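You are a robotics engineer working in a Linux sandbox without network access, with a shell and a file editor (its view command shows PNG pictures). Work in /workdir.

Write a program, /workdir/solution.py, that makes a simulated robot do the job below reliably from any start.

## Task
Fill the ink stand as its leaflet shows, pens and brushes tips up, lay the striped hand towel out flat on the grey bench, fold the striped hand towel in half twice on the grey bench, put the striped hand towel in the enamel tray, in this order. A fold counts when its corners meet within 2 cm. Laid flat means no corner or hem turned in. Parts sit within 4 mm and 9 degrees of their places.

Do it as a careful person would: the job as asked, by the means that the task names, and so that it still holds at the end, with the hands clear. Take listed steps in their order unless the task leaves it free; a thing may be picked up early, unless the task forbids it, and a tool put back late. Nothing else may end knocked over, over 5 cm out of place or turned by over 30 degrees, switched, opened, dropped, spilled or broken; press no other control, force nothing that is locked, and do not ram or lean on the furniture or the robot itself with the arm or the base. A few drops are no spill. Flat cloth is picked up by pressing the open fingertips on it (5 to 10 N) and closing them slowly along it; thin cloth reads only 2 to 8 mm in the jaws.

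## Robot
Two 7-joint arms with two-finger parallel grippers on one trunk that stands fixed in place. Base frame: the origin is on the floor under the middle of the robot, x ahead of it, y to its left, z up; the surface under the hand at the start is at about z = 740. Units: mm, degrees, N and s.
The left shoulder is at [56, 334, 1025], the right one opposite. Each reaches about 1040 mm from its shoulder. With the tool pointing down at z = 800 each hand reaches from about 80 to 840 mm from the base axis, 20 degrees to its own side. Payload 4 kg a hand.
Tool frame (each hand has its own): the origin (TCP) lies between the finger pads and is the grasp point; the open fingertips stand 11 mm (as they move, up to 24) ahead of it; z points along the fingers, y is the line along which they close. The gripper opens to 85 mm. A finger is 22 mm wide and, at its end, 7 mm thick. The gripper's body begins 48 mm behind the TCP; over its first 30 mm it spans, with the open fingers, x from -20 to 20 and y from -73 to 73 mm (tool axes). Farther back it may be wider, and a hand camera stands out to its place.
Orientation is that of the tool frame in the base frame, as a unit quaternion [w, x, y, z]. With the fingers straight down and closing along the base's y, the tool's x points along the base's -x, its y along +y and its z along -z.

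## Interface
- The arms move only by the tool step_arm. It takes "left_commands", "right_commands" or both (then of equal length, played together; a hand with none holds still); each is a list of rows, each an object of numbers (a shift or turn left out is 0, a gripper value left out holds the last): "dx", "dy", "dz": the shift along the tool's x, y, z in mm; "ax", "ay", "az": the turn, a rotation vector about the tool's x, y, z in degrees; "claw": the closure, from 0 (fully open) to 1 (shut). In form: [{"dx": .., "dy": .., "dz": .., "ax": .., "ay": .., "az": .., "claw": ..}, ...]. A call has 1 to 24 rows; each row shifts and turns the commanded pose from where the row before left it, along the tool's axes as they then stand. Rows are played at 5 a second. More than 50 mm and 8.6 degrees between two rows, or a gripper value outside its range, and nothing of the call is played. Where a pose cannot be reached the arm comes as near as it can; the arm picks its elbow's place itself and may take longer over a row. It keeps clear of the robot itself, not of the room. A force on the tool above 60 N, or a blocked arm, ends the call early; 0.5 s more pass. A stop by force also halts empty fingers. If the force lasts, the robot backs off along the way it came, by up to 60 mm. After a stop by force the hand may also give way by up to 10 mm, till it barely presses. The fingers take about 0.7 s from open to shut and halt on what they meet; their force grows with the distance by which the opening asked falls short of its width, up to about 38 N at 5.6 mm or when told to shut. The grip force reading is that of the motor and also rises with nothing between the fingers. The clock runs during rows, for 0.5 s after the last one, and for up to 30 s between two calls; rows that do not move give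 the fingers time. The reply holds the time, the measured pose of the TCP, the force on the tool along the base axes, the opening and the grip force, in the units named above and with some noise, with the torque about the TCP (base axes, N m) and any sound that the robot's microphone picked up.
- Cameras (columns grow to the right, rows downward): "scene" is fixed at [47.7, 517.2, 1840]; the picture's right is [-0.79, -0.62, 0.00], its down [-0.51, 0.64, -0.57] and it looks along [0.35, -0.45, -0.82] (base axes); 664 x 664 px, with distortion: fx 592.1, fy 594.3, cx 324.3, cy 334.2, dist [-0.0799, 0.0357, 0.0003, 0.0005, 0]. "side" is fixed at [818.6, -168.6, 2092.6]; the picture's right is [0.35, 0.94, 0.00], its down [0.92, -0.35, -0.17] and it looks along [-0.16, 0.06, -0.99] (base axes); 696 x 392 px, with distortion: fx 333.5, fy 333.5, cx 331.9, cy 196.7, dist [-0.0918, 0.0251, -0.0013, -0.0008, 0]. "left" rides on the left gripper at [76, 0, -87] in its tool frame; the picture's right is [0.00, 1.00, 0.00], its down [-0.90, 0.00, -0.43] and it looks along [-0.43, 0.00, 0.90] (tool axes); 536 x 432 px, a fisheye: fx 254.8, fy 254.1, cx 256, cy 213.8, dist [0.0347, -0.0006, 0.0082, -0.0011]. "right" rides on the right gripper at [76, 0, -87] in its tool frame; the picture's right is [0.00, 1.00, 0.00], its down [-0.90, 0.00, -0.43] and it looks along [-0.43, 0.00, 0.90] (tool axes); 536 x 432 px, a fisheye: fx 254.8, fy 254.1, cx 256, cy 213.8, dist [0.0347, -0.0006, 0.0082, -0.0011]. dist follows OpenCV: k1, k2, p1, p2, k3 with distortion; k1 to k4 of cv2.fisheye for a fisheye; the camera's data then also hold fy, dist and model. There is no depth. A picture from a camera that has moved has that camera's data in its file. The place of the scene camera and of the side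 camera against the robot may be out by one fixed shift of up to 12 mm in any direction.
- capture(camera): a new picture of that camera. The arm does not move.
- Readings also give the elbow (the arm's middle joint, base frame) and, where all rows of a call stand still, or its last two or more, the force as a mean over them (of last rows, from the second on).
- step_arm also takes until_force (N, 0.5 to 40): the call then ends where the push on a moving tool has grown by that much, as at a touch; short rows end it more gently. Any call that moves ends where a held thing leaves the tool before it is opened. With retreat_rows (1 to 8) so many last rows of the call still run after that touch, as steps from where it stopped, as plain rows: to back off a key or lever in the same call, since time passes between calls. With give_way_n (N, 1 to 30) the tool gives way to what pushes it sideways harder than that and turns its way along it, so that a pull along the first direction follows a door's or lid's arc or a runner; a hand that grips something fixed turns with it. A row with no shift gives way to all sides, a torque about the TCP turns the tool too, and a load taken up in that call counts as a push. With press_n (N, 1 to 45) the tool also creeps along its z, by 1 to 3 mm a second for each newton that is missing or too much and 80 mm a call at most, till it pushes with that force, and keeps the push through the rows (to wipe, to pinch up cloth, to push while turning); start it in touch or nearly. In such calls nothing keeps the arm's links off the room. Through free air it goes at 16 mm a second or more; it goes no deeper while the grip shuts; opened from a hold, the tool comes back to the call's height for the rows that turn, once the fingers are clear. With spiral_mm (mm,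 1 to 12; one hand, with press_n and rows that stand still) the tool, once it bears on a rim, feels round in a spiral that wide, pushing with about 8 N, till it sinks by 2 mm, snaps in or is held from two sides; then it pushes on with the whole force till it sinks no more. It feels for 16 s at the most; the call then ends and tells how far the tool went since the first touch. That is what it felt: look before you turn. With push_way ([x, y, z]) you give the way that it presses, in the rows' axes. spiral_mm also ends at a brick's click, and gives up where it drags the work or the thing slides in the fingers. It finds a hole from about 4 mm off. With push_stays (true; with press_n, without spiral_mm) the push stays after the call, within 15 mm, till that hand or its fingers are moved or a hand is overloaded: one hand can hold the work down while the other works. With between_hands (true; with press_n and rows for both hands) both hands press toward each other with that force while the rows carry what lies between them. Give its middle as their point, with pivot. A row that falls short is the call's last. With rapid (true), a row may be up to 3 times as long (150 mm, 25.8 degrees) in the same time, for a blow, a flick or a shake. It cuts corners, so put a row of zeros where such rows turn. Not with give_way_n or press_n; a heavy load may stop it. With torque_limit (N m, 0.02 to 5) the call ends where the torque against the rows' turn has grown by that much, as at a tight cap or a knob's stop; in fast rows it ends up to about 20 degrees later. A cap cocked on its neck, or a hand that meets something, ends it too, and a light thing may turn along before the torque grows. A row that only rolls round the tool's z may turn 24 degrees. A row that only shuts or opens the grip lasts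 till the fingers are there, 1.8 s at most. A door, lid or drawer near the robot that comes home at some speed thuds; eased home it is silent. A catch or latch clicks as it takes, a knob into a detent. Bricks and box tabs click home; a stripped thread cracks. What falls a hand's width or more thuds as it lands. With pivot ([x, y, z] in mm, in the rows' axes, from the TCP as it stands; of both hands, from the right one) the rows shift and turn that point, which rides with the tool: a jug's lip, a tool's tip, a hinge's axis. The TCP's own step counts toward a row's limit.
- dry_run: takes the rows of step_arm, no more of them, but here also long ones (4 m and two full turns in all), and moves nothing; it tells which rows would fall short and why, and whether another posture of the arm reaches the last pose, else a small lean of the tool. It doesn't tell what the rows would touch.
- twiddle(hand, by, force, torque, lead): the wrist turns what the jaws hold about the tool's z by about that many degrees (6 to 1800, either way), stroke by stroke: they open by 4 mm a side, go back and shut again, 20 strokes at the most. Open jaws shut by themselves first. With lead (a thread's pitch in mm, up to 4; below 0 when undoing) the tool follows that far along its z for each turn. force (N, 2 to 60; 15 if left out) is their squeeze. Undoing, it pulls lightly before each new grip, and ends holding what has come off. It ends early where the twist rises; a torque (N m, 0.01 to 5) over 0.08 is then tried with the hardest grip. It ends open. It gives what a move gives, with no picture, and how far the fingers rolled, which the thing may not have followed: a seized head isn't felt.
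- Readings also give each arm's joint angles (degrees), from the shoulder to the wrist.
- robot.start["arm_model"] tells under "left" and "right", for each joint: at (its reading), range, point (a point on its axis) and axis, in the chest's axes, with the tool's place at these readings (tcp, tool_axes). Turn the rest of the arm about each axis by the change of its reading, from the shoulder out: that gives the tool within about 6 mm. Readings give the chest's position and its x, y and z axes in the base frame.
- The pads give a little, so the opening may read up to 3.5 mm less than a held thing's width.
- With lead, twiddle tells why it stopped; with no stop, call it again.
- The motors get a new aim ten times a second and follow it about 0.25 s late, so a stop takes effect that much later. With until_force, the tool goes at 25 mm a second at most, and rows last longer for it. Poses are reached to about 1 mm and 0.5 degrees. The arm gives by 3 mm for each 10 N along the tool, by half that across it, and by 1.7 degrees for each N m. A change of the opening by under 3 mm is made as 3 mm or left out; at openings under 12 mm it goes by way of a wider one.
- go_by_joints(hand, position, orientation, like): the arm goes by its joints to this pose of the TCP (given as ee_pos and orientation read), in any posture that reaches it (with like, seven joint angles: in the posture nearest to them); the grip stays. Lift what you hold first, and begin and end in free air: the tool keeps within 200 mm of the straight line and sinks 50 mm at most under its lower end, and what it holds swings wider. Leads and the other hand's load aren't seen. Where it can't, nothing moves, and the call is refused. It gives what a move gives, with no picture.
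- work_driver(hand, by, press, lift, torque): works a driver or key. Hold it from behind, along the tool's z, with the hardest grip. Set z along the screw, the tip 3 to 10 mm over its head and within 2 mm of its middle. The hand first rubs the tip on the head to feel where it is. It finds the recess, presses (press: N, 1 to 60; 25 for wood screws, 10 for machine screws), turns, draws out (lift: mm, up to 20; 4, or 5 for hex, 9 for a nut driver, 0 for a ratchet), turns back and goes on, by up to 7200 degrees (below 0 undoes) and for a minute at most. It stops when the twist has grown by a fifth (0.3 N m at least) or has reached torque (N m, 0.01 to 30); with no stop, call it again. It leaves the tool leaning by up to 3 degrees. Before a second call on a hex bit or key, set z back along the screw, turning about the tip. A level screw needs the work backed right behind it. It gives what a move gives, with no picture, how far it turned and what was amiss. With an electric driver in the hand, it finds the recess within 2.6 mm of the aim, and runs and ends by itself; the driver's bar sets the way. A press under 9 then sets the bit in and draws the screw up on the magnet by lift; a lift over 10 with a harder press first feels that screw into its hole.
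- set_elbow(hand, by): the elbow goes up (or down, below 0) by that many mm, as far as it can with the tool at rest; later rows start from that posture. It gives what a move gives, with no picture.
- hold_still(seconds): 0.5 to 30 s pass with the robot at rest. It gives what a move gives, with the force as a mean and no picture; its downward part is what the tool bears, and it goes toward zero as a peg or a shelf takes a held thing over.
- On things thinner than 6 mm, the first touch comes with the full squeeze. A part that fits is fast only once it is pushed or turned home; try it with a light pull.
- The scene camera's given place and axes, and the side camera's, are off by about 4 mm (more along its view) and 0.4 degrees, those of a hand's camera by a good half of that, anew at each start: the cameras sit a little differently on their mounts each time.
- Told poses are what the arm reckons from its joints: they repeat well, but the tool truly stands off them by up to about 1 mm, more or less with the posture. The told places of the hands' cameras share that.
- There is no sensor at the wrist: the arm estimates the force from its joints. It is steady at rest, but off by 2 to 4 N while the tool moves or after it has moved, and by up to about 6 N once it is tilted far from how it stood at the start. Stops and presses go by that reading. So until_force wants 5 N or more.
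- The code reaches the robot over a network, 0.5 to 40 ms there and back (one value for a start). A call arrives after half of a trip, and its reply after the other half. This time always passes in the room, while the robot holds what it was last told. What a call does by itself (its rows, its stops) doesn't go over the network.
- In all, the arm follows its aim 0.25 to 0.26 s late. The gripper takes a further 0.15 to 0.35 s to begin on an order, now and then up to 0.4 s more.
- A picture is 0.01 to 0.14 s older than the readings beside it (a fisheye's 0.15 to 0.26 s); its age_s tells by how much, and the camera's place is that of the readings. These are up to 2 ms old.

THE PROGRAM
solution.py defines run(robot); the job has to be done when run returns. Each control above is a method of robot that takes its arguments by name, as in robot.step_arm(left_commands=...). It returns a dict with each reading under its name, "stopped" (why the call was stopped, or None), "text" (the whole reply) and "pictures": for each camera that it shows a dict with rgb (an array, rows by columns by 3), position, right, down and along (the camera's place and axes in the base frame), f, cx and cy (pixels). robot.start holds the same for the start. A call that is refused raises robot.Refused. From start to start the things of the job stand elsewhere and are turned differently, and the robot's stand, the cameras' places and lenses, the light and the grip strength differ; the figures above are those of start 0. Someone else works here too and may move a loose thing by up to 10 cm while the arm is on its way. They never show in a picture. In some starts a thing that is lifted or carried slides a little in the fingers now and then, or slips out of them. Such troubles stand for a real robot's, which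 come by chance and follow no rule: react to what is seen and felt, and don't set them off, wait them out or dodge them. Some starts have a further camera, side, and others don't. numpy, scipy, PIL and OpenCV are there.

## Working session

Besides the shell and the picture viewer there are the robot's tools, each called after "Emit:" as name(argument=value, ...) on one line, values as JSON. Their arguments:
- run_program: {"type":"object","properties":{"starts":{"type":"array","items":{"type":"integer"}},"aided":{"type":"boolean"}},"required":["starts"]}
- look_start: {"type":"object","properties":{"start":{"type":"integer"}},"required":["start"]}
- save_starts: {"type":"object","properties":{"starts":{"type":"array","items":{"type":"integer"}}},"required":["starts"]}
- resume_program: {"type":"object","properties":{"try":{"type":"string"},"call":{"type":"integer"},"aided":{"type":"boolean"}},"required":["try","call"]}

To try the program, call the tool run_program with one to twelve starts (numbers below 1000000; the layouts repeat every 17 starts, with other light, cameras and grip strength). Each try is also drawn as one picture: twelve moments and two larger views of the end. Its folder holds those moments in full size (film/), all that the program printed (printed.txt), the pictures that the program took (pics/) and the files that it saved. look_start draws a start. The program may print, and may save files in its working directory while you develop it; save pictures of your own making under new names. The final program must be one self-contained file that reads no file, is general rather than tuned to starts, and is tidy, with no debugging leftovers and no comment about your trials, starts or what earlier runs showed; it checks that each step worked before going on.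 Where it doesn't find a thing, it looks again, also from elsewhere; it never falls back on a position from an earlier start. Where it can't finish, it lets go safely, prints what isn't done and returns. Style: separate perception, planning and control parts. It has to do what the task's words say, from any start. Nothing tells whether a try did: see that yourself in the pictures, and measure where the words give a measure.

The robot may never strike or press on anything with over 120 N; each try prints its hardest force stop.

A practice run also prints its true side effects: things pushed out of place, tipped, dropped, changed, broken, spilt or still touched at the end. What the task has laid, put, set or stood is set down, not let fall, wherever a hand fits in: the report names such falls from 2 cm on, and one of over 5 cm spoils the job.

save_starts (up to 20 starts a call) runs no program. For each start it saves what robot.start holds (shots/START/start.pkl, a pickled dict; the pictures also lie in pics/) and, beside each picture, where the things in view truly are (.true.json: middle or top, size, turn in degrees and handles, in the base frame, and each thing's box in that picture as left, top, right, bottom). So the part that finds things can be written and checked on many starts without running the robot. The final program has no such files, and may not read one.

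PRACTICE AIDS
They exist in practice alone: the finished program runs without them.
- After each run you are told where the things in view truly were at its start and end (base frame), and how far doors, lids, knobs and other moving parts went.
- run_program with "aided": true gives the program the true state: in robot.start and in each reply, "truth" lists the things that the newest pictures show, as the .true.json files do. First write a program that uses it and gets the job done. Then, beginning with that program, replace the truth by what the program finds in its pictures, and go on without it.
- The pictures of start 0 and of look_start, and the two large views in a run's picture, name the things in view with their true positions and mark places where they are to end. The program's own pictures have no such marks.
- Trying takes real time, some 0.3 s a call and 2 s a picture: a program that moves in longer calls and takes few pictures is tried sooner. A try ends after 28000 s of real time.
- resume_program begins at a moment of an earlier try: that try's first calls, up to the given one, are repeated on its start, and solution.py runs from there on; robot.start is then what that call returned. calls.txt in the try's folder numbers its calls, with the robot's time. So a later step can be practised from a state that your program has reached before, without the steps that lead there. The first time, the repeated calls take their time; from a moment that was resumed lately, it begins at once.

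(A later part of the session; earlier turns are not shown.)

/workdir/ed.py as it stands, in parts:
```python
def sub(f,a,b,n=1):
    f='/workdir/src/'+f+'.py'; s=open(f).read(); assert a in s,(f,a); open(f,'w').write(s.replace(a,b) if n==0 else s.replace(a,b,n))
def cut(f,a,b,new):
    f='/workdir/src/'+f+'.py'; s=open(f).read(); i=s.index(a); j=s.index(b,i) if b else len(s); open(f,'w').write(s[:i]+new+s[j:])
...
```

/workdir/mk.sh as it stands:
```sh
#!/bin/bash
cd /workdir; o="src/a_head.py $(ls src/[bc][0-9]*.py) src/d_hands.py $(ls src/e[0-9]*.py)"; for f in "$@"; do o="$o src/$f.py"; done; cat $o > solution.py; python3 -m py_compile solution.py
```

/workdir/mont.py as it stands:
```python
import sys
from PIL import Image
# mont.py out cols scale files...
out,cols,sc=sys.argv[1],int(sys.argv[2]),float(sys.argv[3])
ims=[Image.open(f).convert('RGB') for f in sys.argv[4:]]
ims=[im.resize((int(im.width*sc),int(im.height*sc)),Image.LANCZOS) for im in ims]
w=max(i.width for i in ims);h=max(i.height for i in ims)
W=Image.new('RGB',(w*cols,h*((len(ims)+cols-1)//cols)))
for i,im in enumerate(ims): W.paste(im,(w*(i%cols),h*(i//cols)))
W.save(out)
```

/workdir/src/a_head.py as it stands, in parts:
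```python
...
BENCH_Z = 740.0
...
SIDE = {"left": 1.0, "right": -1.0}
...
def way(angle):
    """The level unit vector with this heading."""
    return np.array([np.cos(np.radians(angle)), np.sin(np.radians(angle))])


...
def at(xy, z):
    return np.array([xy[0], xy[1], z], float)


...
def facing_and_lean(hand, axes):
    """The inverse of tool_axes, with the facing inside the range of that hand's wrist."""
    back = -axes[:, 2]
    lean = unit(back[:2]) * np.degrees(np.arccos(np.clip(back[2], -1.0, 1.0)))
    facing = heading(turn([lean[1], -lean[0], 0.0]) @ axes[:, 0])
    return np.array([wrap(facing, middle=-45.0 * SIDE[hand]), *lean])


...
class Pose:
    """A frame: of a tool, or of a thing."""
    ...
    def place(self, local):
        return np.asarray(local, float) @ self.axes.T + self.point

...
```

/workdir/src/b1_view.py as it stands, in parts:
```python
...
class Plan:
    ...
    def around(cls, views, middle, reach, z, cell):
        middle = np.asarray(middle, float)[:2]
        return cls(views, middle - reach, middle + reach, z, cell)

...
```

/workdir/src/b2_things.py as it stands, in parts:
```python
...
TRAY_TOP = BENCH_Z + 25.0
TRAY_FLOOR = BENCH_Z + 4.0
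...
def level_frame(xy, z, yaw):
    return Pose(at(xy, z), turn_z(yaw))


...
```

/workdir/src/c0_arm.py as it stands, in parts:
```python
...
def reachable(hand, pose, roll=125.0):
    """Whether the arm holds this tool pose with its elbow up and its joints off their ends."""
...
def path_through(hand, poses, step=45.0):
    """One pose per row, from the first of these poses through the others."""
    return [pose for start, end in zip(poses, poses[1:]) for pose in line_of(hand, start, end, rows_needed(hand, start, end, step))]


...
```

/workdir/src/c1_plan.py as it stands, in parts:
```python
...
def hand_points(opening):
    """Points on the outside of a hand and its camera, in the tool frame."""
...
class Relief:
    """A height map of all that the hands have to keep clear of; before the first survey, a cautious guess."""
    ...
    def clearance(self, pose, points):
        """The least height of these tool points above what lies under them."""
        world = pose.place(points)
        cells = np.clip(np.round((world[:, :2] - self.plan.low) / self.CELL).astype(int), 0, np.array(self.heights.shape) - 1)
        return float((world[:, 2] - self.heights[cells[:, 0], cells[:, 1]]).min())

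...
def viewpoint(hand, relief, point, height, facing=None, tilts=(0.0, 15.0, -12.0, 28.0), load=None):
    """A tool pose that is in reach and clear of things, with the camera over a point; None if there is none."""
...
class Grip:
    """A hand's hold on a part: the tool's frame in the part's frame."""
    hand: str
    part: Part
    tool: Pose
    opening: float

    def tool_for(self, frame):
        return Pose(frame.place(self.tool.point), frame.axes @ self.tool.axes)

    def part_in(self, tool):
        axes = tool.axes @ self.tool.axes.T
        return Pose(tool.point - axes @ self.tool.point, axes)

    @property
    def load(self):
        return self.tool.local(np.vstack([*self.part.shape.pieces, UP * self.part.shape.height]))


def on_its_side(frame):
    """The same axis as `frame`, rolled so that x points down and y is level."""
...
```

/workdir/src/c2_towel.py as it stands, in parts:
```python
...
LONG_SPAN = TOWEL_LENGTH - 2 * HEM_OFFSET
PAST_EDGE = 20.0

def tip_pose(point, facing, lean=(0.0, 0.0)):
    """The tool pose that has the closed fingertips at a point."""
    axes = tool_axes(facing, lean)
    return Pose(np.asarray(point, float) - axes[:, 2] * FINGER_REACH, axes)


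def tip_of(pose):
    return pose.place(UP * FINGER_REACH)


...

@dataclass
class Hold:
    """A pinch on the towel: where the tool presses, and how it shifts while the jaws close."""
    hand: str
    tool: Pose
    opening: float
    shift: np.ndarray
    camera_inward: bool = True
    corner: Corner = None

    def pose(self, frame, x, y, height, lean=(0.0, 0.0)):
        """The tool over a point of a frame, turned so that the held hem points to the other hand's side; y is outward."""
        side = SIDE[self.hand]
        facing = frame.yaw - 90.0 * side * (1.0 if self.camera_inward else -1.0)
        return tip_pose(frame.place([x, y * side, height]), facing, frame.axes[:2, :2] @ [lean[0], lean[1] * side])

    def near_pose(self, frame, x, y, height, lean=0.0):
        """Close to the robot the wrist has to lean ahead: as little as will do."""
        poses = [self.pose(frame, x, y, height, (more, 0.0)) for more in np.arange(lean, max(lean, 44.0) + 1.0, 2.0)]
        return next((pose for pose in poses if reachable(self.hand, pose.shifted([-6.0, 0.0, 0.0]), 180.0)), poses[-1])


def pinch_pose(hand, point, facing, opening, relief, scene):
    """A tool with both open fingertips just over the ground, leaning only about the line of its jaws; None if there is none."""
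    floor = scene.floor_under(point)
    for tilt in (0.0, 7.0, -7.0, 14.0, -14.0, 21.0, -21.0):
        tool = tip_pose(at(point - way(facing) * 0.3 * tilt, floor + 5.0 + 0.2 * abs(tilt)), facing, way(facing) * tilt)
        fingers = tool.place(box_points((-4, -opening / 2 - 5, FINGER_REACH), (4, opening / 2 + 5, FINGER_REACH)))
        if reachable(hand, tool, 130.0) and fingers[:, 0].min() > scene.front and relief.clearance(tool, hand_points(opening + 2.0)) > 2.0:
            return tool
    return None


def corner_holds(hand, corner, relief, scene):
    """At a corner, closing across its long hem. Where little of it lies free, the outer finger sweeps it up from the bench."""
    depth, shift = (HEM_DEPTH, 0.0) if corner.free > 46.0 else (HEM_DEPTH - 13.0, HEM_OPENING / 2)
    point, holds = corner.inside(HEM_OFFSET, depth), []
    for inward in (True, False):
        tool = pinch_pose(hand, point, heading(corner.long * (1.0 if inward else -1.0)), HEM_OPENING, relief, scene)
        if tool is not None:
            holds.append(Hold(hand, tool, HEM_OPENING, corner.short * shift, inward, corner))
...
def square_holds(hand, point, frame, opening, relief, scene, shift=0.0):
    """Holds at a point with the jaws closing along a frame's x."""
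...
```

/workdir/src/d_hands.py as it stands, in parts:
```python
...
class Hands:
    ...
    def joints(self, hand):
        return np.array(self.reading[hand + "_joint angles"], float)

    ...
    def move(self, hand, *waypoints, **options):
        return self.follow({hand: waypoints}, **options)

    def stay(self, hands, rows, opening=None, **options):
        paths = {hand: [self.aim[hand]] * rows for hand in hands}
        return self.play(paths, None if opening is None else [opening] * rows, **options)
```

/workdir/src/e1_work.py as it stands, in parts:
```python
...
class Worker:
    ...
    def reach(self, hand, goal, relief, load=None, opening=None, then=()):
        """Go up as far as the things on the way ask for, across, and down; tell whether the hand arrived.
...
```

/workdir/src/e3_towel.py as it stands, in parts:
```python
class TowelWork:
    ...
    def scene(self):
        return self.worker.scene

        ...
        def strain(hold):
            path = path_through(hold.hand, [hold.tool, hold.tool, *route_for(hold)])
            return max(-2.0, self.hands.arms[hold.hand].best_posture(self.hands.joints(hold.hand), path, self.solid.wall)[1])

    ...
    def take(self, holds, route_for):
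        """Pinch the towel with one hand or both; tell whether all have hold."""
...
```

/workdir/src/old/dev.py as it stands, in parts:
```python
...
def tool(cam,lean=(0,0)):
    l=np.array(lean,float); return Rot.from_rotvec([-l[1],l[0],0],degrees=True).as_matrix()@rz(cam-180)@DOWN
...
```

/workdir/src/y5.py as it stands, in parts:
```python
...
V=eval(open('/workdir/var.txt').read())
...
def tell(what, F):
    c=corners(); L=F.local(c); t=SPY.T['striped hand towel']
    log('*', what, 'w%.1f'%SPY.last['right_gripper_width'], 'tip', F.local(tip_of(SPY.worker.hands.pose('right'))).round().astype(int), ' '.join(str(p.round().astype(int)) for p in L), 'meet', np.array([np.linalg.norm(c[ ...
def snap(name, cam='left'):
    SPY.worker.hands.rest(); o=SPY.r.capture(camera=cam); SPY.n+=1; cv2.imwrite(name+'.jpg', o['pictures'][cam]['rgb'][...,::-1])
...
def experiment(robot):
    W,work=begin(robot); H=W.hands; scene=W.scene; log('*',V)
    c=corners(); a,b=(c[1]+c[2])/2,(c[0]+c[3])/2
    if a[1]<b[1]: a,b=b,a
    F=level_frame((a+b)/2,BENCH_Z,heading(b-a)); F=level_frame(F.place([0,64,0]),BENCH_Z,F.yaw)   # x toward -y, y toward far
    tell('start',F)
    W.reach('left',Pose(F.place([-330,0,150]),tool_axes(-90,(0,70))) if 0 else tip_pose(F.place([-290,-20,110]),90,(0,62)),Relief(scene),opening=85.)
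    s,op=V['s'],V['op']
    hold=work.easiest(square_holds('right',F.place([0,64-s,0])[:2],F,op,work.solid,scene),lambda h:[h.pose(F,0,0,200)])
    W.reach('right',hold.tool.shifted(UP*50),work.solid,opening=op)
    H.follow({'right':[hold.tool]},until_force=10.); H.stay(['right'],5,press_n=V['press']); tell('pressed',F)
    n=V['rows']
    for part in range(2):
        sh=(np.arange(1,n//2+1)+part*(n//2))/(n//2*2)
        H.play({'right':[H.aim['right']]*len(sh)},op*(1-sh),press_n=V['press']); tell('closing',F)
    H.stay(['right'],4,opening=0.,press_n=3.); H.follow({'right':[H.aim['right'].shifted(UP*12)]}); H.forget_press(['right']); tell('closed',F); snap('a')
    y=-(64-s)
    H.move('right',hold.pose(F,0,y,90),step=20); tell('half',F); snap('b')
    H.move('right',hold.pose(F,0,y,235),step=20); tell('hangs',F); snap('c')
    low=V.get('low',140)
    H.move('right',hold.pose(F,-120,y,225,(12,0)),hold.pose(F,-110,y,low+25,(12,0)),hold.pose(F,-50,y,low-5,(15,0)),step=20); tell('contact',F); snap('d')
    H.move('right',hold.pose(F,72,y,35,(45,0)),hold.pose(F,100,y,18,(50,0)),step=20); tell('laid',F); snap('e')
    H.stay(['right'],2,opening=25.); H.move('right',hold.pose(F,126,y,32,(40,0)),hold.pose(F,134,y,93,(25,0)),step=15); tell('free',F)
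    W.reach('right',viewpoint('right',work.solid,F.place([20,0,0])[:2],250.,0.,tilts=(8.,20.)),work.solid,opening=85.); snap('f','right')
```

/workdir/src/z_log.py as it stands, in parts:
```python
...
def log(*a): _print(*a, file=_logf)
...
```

View /workdir/v/a.png

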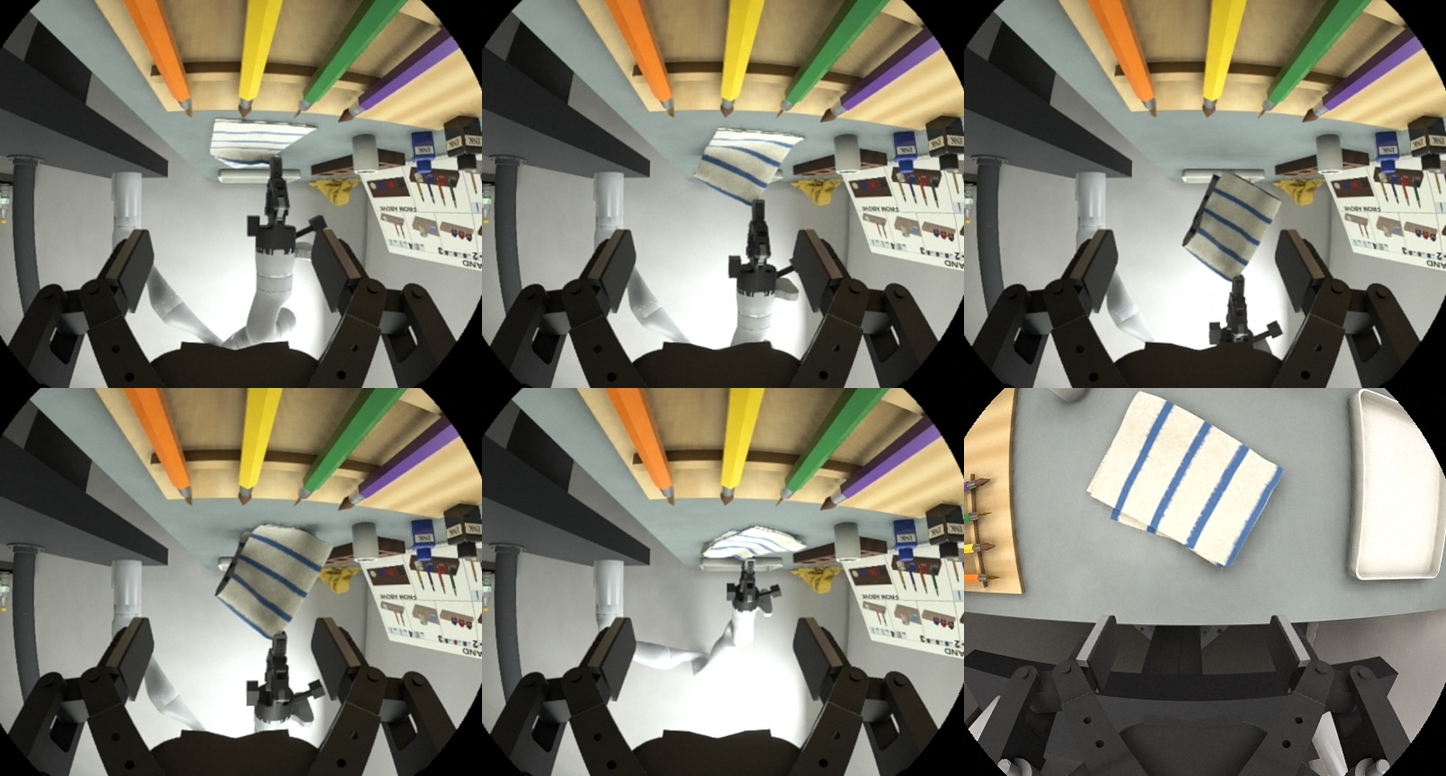

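```bash
cd /workdir; cat ed.py; python3 - <<'E'
from ed import *
s=open('src/c2_towel.py').read()
i=s.index('@dataclass\nclass Drape:')
s=s[:i]+'''@dataclass
class Drape:
    """How to lay down a towel that hangs from a crease. Its tail is drawn over an edge, which keeps it from tucking under.

    The jaws close along the frame's x, and the fingertips end at `end` (x, outward). They come there over the
    distance `run` from the edge, heading outward by `slant`. The edge stands `rim` above the frame.
    """
    frame: Pose
    end: np.ndarray
    slant: float
    run: float
    length: float
    opening: float
    rim: float = 0.0

    def low(self, lean, opening):
        """The height of the fingertips' middle when the lower one is just over the ground."""
        return 3.0 + (opening / 2 + 7.0) * np.sin(np.radians(lean))

    def spot(self, ahead):
        return self.end + way(self.slant) * ahead

    def route(self, hold, lean):
        frame, low = self.frame, self.low(lean, self.opening)
        clear = self.length + 25.0 + self.rim
        lift = hold.pose(level_frame(tip_of(hold.tool), BENCH_Z, hold.closing), 0.0, 0.0, clear)
        radius = self.length - (self.rim or 0.3 * self.length + 10.0)
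        arc = [way(angle) * radius + [-self.run, self.rim] for angle in (102.0, 70.0, 45.0, 24.0)]
        return [lift, *(hold.near_pose(frame, *self.spot(ahead), height, 12.0) for ahead, height in [(arc[0][0], clear), *arc]),
                hold.pose(frame, *self.spot(-20.0), low + 14.0, (max(15.0, lean - 5.0), 0.0)),
                hold.pose(frame, *self.end, low, (lean, 0.0))]

    def retreat(self, hold, lean):
        """Out of the fold without lifting it: ahead first, then up."""
        (x, y), low, ahead = self.end, self.low(lean, self.opening), 14.0 if self.rim else 26.0
        return [hold.pose(self.frame, x + ahead, y, low + 14.0, (0.8 * lean, 0.0)),
                hold.pose(self.frame, x + ahead + 8.0, y, low + 75.0, (0.5 * lean, 0.0))]

    def steepest_lean(self, holds, relief):
        """The steepest lean at the end that is in reach and keeps the hands off the things around."""
        body = hand_points(self.opening)
        body = body[body[:, 2] < 0.0]
        for lean in (50.0, 43.0, 36.0, 29.0):
            if all(reachable(hold.hand, pose, 135.0) and relief.clearance(pose, body) > 6.0
                   for hold in holds for pose in self.route(hold, lean)[-2:] + self.retreat(hold, lean)):
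                return lean
        return 22.0
'''
open('src/c2_towel.py','w').write(s)
sub('src/c2_towel.py','''    def pose(self, frame, x, y, height, lean=(0.0, 0.0)):''','''    @property
    def closing(self):
        """The heading of the frame in which `pose` gives the tool's own facing."""
        return facing_and_lean(self.hand, self.tool.axes)[0] + 90.0 * SIDE[self.hand] * (1.0 if self.camera_inward else -1.0)

    def pose(self, frame, x, y, height, lean=(0.0, 0.0)):''')
s=open('src/y5.py').read()
s=s[:s.index("    W.reach('left',Pose(F.place")]+'''
    import dataclasses
    hold=square_holds('right',F.place([0,64-V['s'],0])[:2],F,V['op'],work.solid,scene)[0]; log('* hold',hold.camera_inward,hold.closing)
    G=level_frame((scene.front,work.place.point[1]),BENCH_Z,0.); 
    plan=Drape(G,np.array([205.,-40.]),-30.,205/0.866,200.,25.); lean=plan.steepest_lean([hold],work.solid); route=plan.route(hold,lean)
    work.take([hold],lambda h:route); tell('closed',G)
    W.reach('left',tip_pose(G.place([60,260,130]),-90,(0,55)),Relief(scene),opening=85.)
    H.move('right',*route[:2],step=20); tell('hangs',G)
    H.move('right',*route[2:4],step=20); tell('edge',G); snap('a')
    H.move('right',*route[4:],step=20); tell('laid',G); snap('b')
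    H.stay(['right'],2,opening=25.); H.move('right',*plan.retreat(hold,lean),step=15); tell('free',G); snap('c')
    op=38.; low=plan.low(lean,op)-3; x,y=plan.end
    H.move('right',hold.pose(G,x+30,y,low+6,(lean,0)),opening=op,step=20); H.move('right',hold.pose(G,x+22,y,low,(lean,0)),hold.pose(G,x-8,y,low,(lean,0)),step=10); tell('around',G); snap('d')
    H.stay(['right'],5,opening=0.); tell('regrasp',G)
    hold=Hold('right',H.aim['right'],op,np.zeros(2),True)
    T=level_frame(scene.tray.point,TRAY_FLOOR,scene.tray.yaw)
    plan=Drape(T,np.array([70.,52.]),30.,216.,200.,22.,TRAY_TOP-TRAY_FLOOR); lift=plan.route(hold,45.)[0]; hold.camera_inward=False
    lean=plan.steepest_lean([hold],work.solid); route=[lift]+plan.route(hold,lean)[1:]
    log('* strain',H.arms['right'].strain(H.joints('right'),path_through('right',[H.aim['right'],*route]),work.solid.wall),lean)
    H.move('right',route[0],step=20); tell('hangs',G); snap('e')
    H.move('right',route[1],step=20); tell('turned',T)
    H.move('right',*route[2:4],step=20); tell('edge',T)
    H.move('right',*route[4:],step=20); tell('laid',T)
    H.stay(['right'],2,opening=22.); H.move('right',*plan.retreat(hold,lean),step=15); tell('free',T)
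    W.reach('right',viewpoint('right',work.solid,T.point[:2],250.,0.,tilts=(8.,20.)),work.solid,opening=85.); snap('f','right')
'''
open('src/y5.py','w').write(s)
E
echo "dict(s=14,op=50)" > var.txt; ./mk.sh z_log y5
```

```text
def sub(f,a,b,n=1):
    f='/workdir/src/'+f+'.py'; s=open(f).read(); assert a in s,(f,a); open(f,'w').write(s.replace(a,b) if n==0 else s.replace(a,b,n))
def cut(f,a,b,new):
    f='/workdir/src/'+f+'.py'; s=open(f).read(); i=s.index(a); j=s.index(b,i) if b else len(s); open(f,'w').write(s[:i]+new+s[j:])
def add(f,new):
    open('/workdir/src/'+f+'.py','a').write(new)
Traceback (most recent call last):
  File "<stdin>", line 53, in <module>
  File "/workdir/ed.py", line 2, in sub
    f='/workdir/src/'+f+'.py'; s=open(f).read(); assert a in s,(f,a); open(f,'w').write(s.replace(a,b) if n==0 else s.replace(a,b,n))
                                 ~~~~^^^
FileNotFoundError: [Errno 2] No such file or directory: '/workdir/src/src/c2_towel.py.py'
```

Emit:
resume_program(try="024_start32", call=77, aided=true)

```text
start 32: the program ran to its end; ended at 171 s after 3 calls; force stops 0; side effects: none; picture: runs/026_start32/film.png
truly, at the start (base frame, mm): ink stand middle [677.0, -92.0, 753.0], turned -103.0 degrees; black ink bottle middle [648.0, 216.0, 776.0], turned -166.0 degrees; red ink bottle middle [654.0, 301.0, 776.0], turned 132.0 degrees; blue ink bottle middle [670.0, 128.0, 767.0], turned 129.0 degrees; rinsing pot middle [595.0, 82.0, 766.0], turned 118.0 degrees; green dip pen middle [452.0, 270.0, 764.0], turned -1.0 degrees; orange dip pen middle [366.0, 270.0, 764.0], turned -1.0 degrees; purple ink brush middle [495.0, 269.0, 764.0], turned -1.0 degrees; yellow ink brush middle [409.0, 270.0, 764.0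], turned -1.0 degrees; striped hand towel middle [549.0, -81.0, 761.0], its own corners [[499.0, -171.0, 743.0], [492.0, -28.0, 741.0], [521.0, -72.0, 787.0], [620.0, -167.0, 778.0]], 26% lying open; grey bench top [686.0, -66.0, 740.0], turned -90.0 degrees; towel tray top [484.0, -349.0, 744.0], turned -89.0 degrees; pen board middle [498.0, 269.0, 749.0], turned -91.0 degrees; enamel tray middle [484.0, -349.0, 752.0], turned -89.0 degrees
truly, at the end (base frame, mm): ink stand middle [677.0, -92.0, 753.0], turned -103.0 degrees; black ink bottle middle [648.0, 216.0, 776.0], turned -166.0 degrees; red ink bottle middle [654.0, 301.0, 776.0], turned 132.0 degrees; blue ink bottle middle [670.0, 128.0, 767.0], turned 129.0 degrees; rinsing pot middle [595.0, 82.0, 766.0], turned 118.0 degrees; green dip pen middle [452.0, 270.0, 764.0], turned -1.0 degrees; orange dip pen middle [366.0, 270.0, 764.0], turned -1.0 degrees; purple ink brush middle [495.0, 269.0, 764.0], turned -1.0 degrees; yellow ink brush middle [409.0, 270.0, 764.0], turned -1.0 degrees; striped hand towel middle [425.0, -40.0, 742.0], its own corners [[374.0, -223.0, 742.0], [360.0, 131.0, 743.0], [360.0, 138.0, 741.0], [377.0, -219.0, 741.0]], 52% lying open; grey bench top [686.0, -66.0, 740.0], turned -90.0 degrees; towel tray top [484.0, -349.0, 744.0], turned -89.0 degrees; pen board middle [498.0, 269.0, 749.0], turned -91.0 degrees; enamel tray middle [484.0, -349.0, 752.0], turned -89.0 degrees; ink stand leaflet middle [911.0, -45.0, 873.0], turned -101.0 degrees
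```

```bash
cd /workdir; R=runs/026_start32; grep -A8 CRASH $R/log.txt; grep '^\*' $R/log.txt | cut -c1-200; python3 mont.py v/a.png 3 0.9 $R/[a-f].jpg
```

```text
* CRASH Traceback (most recent call last):
  File "solution.py", line 2464, in run
    try: experiment(robot)
         ~~~~~~~~~~^^^^^^^
  File "solution.py", line 2477, in experiment
    H.follow({'right':[hold.tool]},until_force=10.); H.stay(['right'],5,press_n=V['press']); tell('pressed',F)
                                                                                ~^^^^^^^^^
KeyError: 'press'

* {'s': 14, 'op': 50}
* start w85.1 tip [ -7 -73 224] [180 -66   2] [-174  -64    3] [-181  -64    1] [176 -62   1] meet [  5   7 354 357 361 350] top 5 0.52
* CRASH Traceback (most recent call last):Traceback (most recent call last):
  File "/workdir/mont.py", line 5, in <module>
    ims=[Image.open(f).convert('RGB') for f in sys.argv[4:]]
         ~~~~~~~~~~^^^
    fp = builtins.open(filename, "rb")
FileNotFoundError: [Errno 2] No such file or directory: 'runs/026_start32/[a-f].jpg'
```

View /workdir/v/a.png

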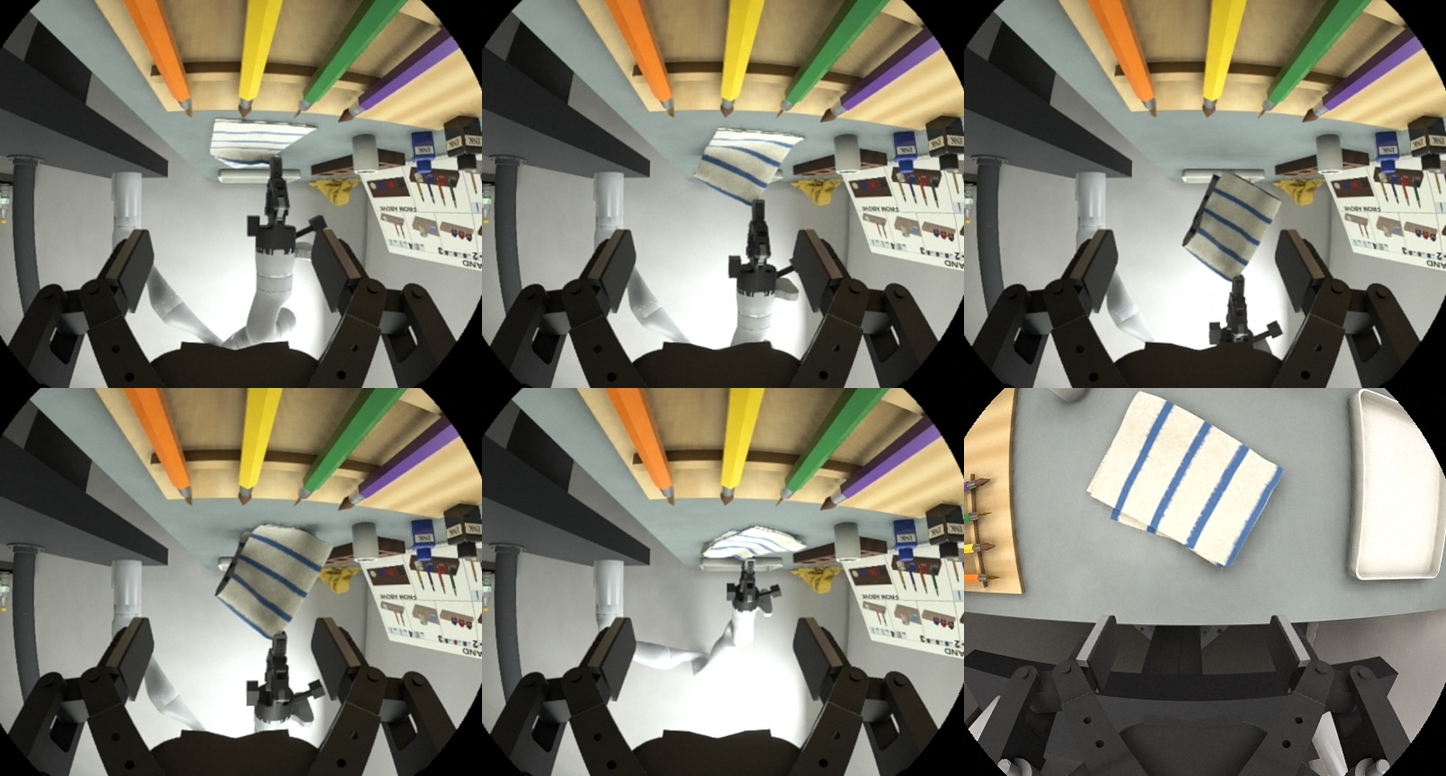

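```bash
cd /workdir; python3 - <<'E'
from ed import *
sub('c2_towel','''    def pose(self, frame, x, y, height, lean=(0.0, 0.0)):''','''    @property
    def closing(self):
        """The heading of the frame in which `pose` gives the tool's own facing."""
        return facing_and_lean(self.hand, self.tool.axes)[0] + 90.0 * SIDE[self.hand] * (1.0 if self.camera_inward else -1.0)

    def pose(self, frame, x, y, height, lean=(0.0, 0.0)):''')
s=open('src/y5.py').read()
s=s[:s.index("    W.reach('left',Pose(F.place")]+'''
    hold=square_holds('right',F.place([0,64-V['s'],0])[:2],F,V['op'],work.solid,scene)[0]; log('* hold',hold.camera_inward,hold.closing)
    G=level_frame((scene.front,work.place.point[1]),BENCH_Z,0.); 
    plan=Drape(G,np.array([205.,-40.]),-30.,205/0.866,200.,25.); lean=plan.steepest_lean([hold],work.solid); route=plan.route(hold,lean)
    work.take([hold],lambda h:route); tell('closed',G)
    W.reach('left',tip_pose(G.place([60,290,150]),-90,(0,25)),Relief(scene),opening=85.)
    H.move('right',*route[:2],step=20); tell('hangs',G)
    H.move('right',*route[2:4],step=20); tell('edge',G); snap('a')
    H.move('right',*route[4:],step=20); tell('laid',G); snap('b')
    H.stay(['right'],2,opening=25.); H.move('right',*plan.retreat(hold,lean),step=15); tell('free',G); snap('c','right')
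    op=38.; low=plan.low(lean,op)-3; x,y=plan.end
    H.move('right',hold.pose(G,x+30,y,low+6,(lean,0)),opening=op,step=20); H.move('right',hold.pose(G,x+22,y,low,(lean,0)),hold.pose(G,x-8,y,low,(lean,0)),step=10); tell('around',G); snap('d','right')
    H.stay(['right'],5,opening=0.); tell('regrasp',G)
    hold=Hold('right',H.aim['right'],op,np.zeros(2),True)
    T=level_frame(scene.tray.point,TRAY_FLOOR,scene.tray.yaw)
    plan=Drape(T,np.array([70.,52.]),30.,216.,200.,22.,TRAY_TOP-TRAY_FLOOR); lift=plan.route(hold,45.)[0]; hold.camera_inward=False
    lean=plan.steepest_lean([hold],work.solid); route=[lift]+plan.route(hold,lean)[1:]
    log('* strain',H.arms['right'].strain(H.joints('right'),path_through('right',[H.aim['right'],*route]),work.solid.wall),lean)
    H.move('right',route[0],step=20); tell('hangs',G); snap('e')
    H.move('right',route[1],step=20); tell('turned',T)
    H.move('right',*route[2:4],step=20); tell('edge',T)
    H.move('right',*route[4:],step=20); tell('laid',T)
    H.stay(['right'],2,opening=22.); H.move('right',*plan.retreat(hold,lean),step=15); tell('free',T)
    W.reach('right',viewpoint('right',work.solid,T.point[:2],250.,0.,tilts=(8.,20.)),work.solid,opening=85.); snap('f','right')
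'''
open('src/y5.py','w').write(s)
E
./mk.sh z_log y5
```

```text
(no output)
```

Emit:
resume_program(try="024_start32", call=77, aided=true)

```text
start 32: the program ran to its end; ended at 228 s after 34 calls; force stops 0; side effects: none; picture: runs/027_start32/film.png
truly, at the start (base frame, mm): ink stand middle [677.0, -92.0, 753.0], turned -103.0 degrees; black ink bottle middle [648.0, 216.0, 776.0], turned -166.0 degrees; red ink bottle middle [654.0, 301.0, 776.0], turned 132.0 degrees; blue ink bottle middle [670.0, 128.0, 767.0], turned 129.0 degrees; rinsing pot middle [595.0, 82.0, 766.0], turned 118.0 degrees; green dip pen middle [452.0, 270.0, 764.0], turned -1.0 degrees; orange dip pen middle [366.0, 270.0, 764.0], turned -1.0 degrees; purple ink brush middle [495.0, 269.0, 764.0], turned -1.0 degrees; yellow ink brush middle [409.0, 270.0, 764.0], turned -1.0 degrees; striped hand towel middle [549.0, -81.0, 761.0], its own corners [[499.0, -171.0, 743.0], [492.0, -28.0, 741.0], [521.0, -72.0, 787.0], [620.0, -167.0, 778.0]], 26% lying open; grey bench top [686.0, -66.0, 740.0], turned -90.0 degrees; towel tray top [484.0, -349.0, 744.0], turned -89.0 degrees; pen board middle [498.0, 269.0, 749.0], turned -91.0 degrees; enamel tray middle [484.0, -349.0, 752.0], turned -89.0 degrees
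truly, at the end (base frame, mm): ink stand middle [677.0, -92.0, 753.0], turned -103.0 degrees; black ink bottle middle [648.0, 216.0, 776.0], turned -166.0 degrees; red ink bottle middle [654.0, 301.0, 776.0], turned 132.0 degrees; blue ink bottle middle [670.0, 128.0, 767.0], turned 129.0 degrees; rinsing pot middle [595.0, 82.0, 766.0], turned 118.0 degrees; green dip pen middle [452.0, 270.0, 764.0], turned -1.0 degrees; orange dip pen middle [366.0, 270.0, 764.0], turned -1.0 degrees; purple ink brush middle [495.0, 269.0, 764.0], turned -1.0 degrees; yellow ink brush middle [409.0, 270.0, 764.0], turned -1.0 degrees; striped hand towel middle [481.0, -341.0, 755.0], its own corners [[396.0, -271.0, 745.0], [440.0, -278.0, 745.0], [392.0, -289.0, 745.0], [390.0, -290.0, 747.0]], 25% lying open; grey bench top [686.0, -66.0, 740.0], turned -90.0 degrees; towel tray top [484.0, -349.0, 744.0], turned -89.0 degrees; enamel tray middle [484.0, -349.0, 752.0], turned -89.0 degrees; pen board middle [498.0, 269.0, 749.0], turned -91.0 degrees
```

```bash
cd /workdir; R=runs/027_start32; grep -A8 CRASH $R/log.txt; grep '^\*' $R/log.txt | cut -c1-200; python3 mont.py v/a.png 3 0.9 $R/[a-f].jpg
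```

```text
* {'s': 14, 'op': 50}
* start w85.1 tip [ -7 -73 224] [180 -66   2] [-174  -64    3] [-181  -64    1] [176 -62   1] meet [  5   7 354 357 361 350] top 5 0.52
* hold True -87.5034529643255
* #6 t179 took {'right': (4.8, None)} r->c1:195 | open 0.49 top 28 z [2 3 1 1]
* closed w4.8 tip [185  -1  14] [  95 -180    2] [ 93 170   3] [ 95 176   1] [  97 -176    1] meet [  4   6 350 352 356 346] top 28 0.49
* hangs w4.5 tip [-24 -92 225] [ -15 -118   23] [ -34 -107   29] [ -33 -100   21] [ -29 -104   24] meet [19 10 22  6 25  7] top 239 0.09
* edge w4.5 tip [ 39 -56 122] [ 13 -67   1] [-30 -99 -58] [-28 -95 -66] [ -24 -100  -62] meet [80  9 79  7 83  7] top 137 0.12
* laid w4.5 tip [205  40  12] [ 86 -13   1] [ 25 -43   4] [ 19 -42   2] [ 25 -46   1] meet [69  6 68  7 73  4] top 24 0.26
* free w24.4 tip [239  40  88] [ 86 -13   1] [ 25 -43   4] [ 19 -42   2] [ 25 -46   1] meet [69  6 68  7 73  4] top 19 0.27
* around w38.4 tip [198  40  13] [ 86 -13   1] [ 25 -43   4] [ 19 -42   2] [ 25 -46   1] meet [69  6 68  7 73  4] top 19 0.27
* regrasp w2.5 tip [198  40  13] [ 85 -13   1] [ 23 -44   4] [ 18 -43   3] [ 24 -47   1] meet [69  5 69  7 73  4] top 22 0.26
* strain -3.4487189513988348 29.0
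* hangs w2.5 tip [197  40 246] [216  -2  63] [172   4  54] [173  12  44] [178   6  47] meet [42 12 45  8 49  9] top 257 0.11
* turned w2.5 tip [-150   75  246] [-161  113   59] [-121   94   52] [-127   87   43] [-130   91   46] meet [39 12 44  5 45 11] top 260 0.11
* edge w2.5 tip [-64  26 189] [-107   95   12] [-41  69   1] [-126   84   20] [-127   84   22] meet [24 88 71  2 23 89] top 204 0.14
* laid w2.5 tip [ 70 -52  13] [-86  77   1] [-42  68   1] [-91  58   1] [-93  56   3] meet [21 49 44  3 19 51] top 40 0.24
* free w22.4 tip [ 92 -52  88] [-86  76   1] [-42  68   1] [-91  58   1] [-93  57   3] meet [20 49 44  3 18 51] top 40 0.25
```

View /workdir/v/a.png

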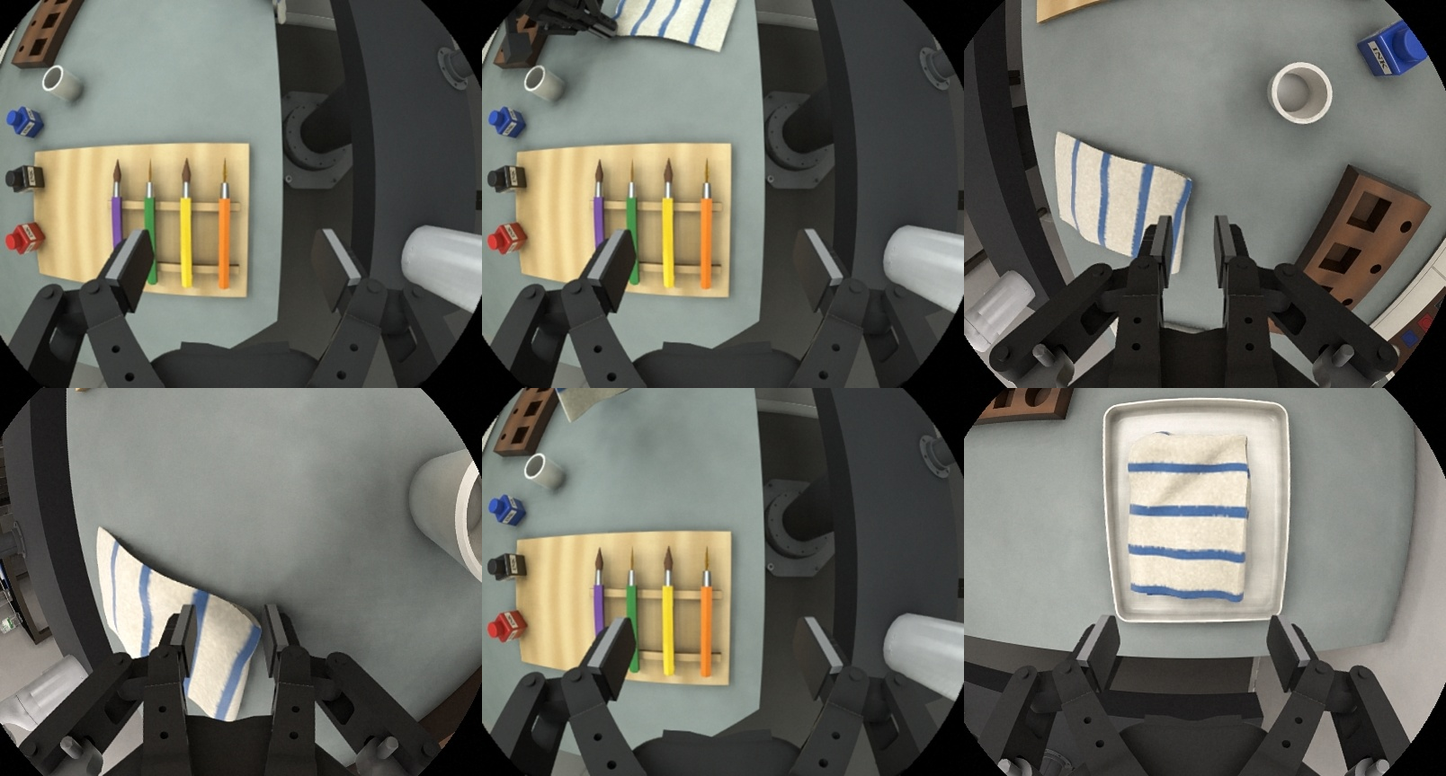

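```bash
cd /workdir; python3 - <<'E'
from ed import *
cut('c2_towel','@dataclass\nclass Drape:','    def retreat(','''@dataclass
class Drape:
    """How to lay down a towel that hangs from a crease, so that its tail cannot tuck under.

    The tail is lowered beyond the bench's front edge and drawn over it. The jaws close along the frame's x;
    the fingertips come heading outward by `slant`, and end at `end` (x, outward).
    """
    frame: Pose
    end: np.ndarray
    slant: float
    length: float
    opening: float
    front: float
    room: float = 26.0

    def low(self, lean, opening):
        """The height of the fingertips' middle when the lower one is just over the ground."""
        return 3.0 + (opening / 2 + 7.0) * np.sin(np.radians(lean))

    def route(self, hold, lean):
        frame, low, clear = self.frame, self.low(lean, self.opening), self.length + 28.0
        outward = [1.0, SIDE[hold.hand], 0.0]
        end, forward = frame.place(at(self.end, 0.0) * outward), frame.axes @ (at(way(self.slant), 0.0) * outward)
        square = level_frame((self.front, end[1] - forward[1] * (end[0] - self.front) / forward[0]), BENCH_Z, 0.0)
        radius = 0.75 * self.length - 22.0
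        arc = [(-EDGE_CLEARANCE, clear), (-EDGE_CLEARANCE, radius), (0.0, radius), *(way(angle) * radius for angle in (60.0, 35.0))]
        sideways = forward[1] / forward[0] * SIDE[hold.hand]
        return [hold.pose(level_frame(tip_of(hold.tool), BENCH_Z, hold.closing), 0.0, 0.0, clear),
                *(hold.near_pose(square, x, sideways * max(x, 0.0), height, 28.0) for x, height in arc),
                hold.pose(frame, *(self.end - way(self.slant) * 20.0), low + 14.0, (max(15.0, lean - 5.0), 0.0)),
                hold.pose(frame, *self.end, low, (lean, 0.0))]

''')
sub('c2_towel','''(x, y), low, ahead = self.end, self.low(lean, self.opening), 14.0 if self.rim else 26.0''','''(x, y), low, ahead = self.end, self.low(lean, self.opening), self.room''')
sub('c2_towel','PAST_EDGE = 20.0','PAST_EDGE, EDGE_CLEARANCE = 20.0, 45.0')
sub('y5',"plan=Drape(G,np.array([205.,-40.]),-30.,205/0.866,200.,25.)","plan=Drape(G,np.array([205.,-40.]),-30.,200.,25.,scene.front)")
sub('y5',"plan=Drape(T,np.array([70.,52.]),30.,216.,200.,22.,TRAY_TOP-TRAY_FLOOR)","plan=Drape(T,np.array([70.,52.]),30.,200.,22.,scene.front,14.)")
sub('y5',"H.move('right',*route[2:4],step=20); tell('edge',G); snap('a')","H.move('right',route[2],step=20); tell('down',G); snap('a'); H.move('right',route[3],step=20); tell('edge',G)")
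sub('y5',"H.move('right',*route[2:4],step=20); tell('edge',T)","H.move('right',route[2],step=20); tell('down',G); H.move('right',route[3],step=20); tell('edge',G)")
sub('y5',"tell('turned',T)","tell('turned',G)")
sub('y5',"tip_pose(G.place([60,290,150]),-90,(0,25))","tip_pose(G.place([60,250,110]),-90,(0,55))")
E
./mk.sh z_log y5
```

```text
(no output)
```

Emit:
resume_program(try="024_start32", call=77, aided=true)

```text
start 32: the program ran to its end; ended at 228 s after 37 calls; force stops 0; side effects: none; picture: runs/028_start32/film.png
truly, at the start (base frame, mm): ink stand middle [677.0, -92.0, 753.0], turned -103.0 degrees; black ink bottle middle [648.0, 216.0, 776.0], turned -166.0 degrees; red ink bottle middle [654.0, 301.0, 776.0], turned 132.0 degrees; blue ink bottle middle [670.0, 128.0, 767.0], turned 129.0 degrees; rinsing pot middle [595.0, 82.0, 766.0], turned 118.0 degrees; green dip pen middle [452.0, 270.0, 764.0], turned -1.0 degrees; orange dip pen middle [366.0, 270.0, 764.0], turned -1.0 degrees; purple ink brush middle [495.0, 269.0, 764.0], turned -1.0 degrees; yellow ink brush middle [409.0, 270.0, 764.0], turned -1.0 degrees; striped hand towel middle [549.0, -81.0, 761.0], its own corners [[499.0, -171.0, 743.0], [492.0, -28.0, 741.0], [521.0, -72.0, 787.0], [620.0, -167.0, 778.0]], 26% lying open; grey bench top [686.0, -66.0, 740.0], turned -90.0 degrees; towel tray top [484.0, -349.0, 744.0], turned -89.0 degrees; pen board middle [498.0, 269.0, 749.0], turned -91.0 degrees; enamel tray middle [484.0, -349.0, 752.0], turned -89.0 degrees
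truly, at the end (base frame, mm): ink stand middle [677.0, -92.0, 753.0], turned -103.0 degrees; black ink bottle middle [648.0, 216.0, 776.0], turned -166.0 degrees; red ink bottle middle [654.0, 301.0, 776.0], turned 132.0 degrees; blue ink bottle middle [670.0, 128.0, 767.0], turned 129.0 degrees; rinsing pot middle [595.0, 82.0, 766.0], turned 118.0 degrees; green dip pen middle [452.0, 270.0, 764.0], turned -1.0 degrees; orange dip pen middle [366.0, 270.0, 764.0], turned -1.0 degrees; purple ink brush middle [495.0, 269.0, 764.0], turned -1.0 degrees; yellow ink brush middle [409.0, 270.0, 764.0], turned -1.0 degrees; striped hand towel middle [471.0, -336.0, 748.0], its own corners [[376.0, -291.0, 750.0], [387.0, -280.0, 745.0], [377.0, -287.0, 747.0], [375.0, -292.0, 749.0]], 27% lying open; grey bench top [686.0, -66.0, 740.0], turned -90.0 degrees; towel tray top [484.0, -349.0, 744.0], turned -89.0 degrees; enamel tray middle [484.0, -349.0, 752.0], turned -89.0 degrees; pen board middle [498.0, 269.0, 749.0], turned -91.0 degrees
```

```bash
cd /workdir; R=runs/028_start32; grep -A8 CRASH $R/log.txt; grep '^\*\|reach\|clear' $R/log.txt | cut -c1-200; python3 mont.py v/a.png 3 0.9 $R/[a-f].jpg
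```

```text
* {'s': 14, 'op': 50}
* start w85.1 tip [ -7 -73 224] [180 -66   2] [-174  -64    3] [-181  -64    1] [176 -62   1] meet [  5   7 354 357 361 350] top 5 0.52
* hold True -87.5034529643255
* #5 t175 took {'right': (2.5, None)} r->c1:193 | open 0.48 top 25 z [2 3 1 1]
* closed w2.5 tip [184  -2   9] [ 113 -186    2] [ 82 161   3] [ 83 168   1] [ 115 -182    1] meet [  4   7 348 351 355 344] top 25 0.48
* hangs w2.5 tip [-46 -77 227] [-85 -96  42] [ -89 -137   45] [ -97 -120   33] [ -90 -107   36] meet [13 22 41 15 28 31] top 239 0.12
* down w2.5 tip [-46 -77 127] [-45 -91 -60] [ -65 -131  -60] [ -76 -113  -72] [ -57 -100  -69] meet [17 24 44 23 39 33] top 139 0.11
* edge w2.5 tip [ -1 -77 127] [-17 -94 -56] [ -35 -137  -56] [ -47 -123  -67] [ -40 -109  -64] meet [28 21 46 15 43 29] top 139 0.11
* laid w2.5 tip [204  41  12] [ 38 -54   1] [ 52 -91   1] [ 34 -78   1] [ 34 -63   1] meet [ 9 22 39 15 24 33] top 29 0.24
* free w24.4 tip [238  40  87] [ 38 -55   1] [ 52 -91   1] [ 34 -78   1] [ 34 -64   1] meet [ 9 22 38 14 23 32] top 29 0.24
* around w38.4 tip [197  41  13] [ 38 -55   1] [ 52 -91   1] [ 34 -78   1] [ 34 -64   1] meet [ 9 22 38 14 23 32] top 29 0.24
* regrasp w2.8 tip [197  41  12] [ 36 -58   1] [ 51 -95   1] [ 32 -82   1] [ 32 -68   1] meet [10 23 39 14 24 33] top 28 0.25
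* strain -3.469183384167337 29.0
* hangs w2.8 tip [196  41 228] [182  14  34] [172 -21  40] [171  -1  26] [177   7  28] meet [10 24 36 10 20 30] top 239 0.09
* turned w2.5 tip [ -47 -215  227] [ -55 -214   35] [ -32 -189   32] [ -40 -206   23] [ -49 -212   27] meet [10 20 34 11 20 29] top 237 0.1
* down w2.5 tip [ -47 -215  127] [ -43 -192  -67] [ -18 -177  -66] [ -28 -189  -77] [ -36 -194  -74] meet [10 19 29  9 18 26] top 136 0.09
* edge w2.5 tip [  -2 -215  127] [ -14 -199  -65] [  -6 -174  -66] [  -9 -188  -77] [ -13 -196  -73] meet [ 8 18 26  9 17 24] top 137 0.09
* laid w2.8 tip [ 68 -52  12] [-107   56    6] [-95  67   1] [-106   60    3] [-108   55    5] meet [ 1 12 16  5  5 17] top 27 0.26
* free w21.6 tip [ 90 -51  86] [-107   56    6] [-95  67   1] [-106   60    3] [-108   55    5] meet [ 1 12 16  5  5 17] top 26 0.27
```

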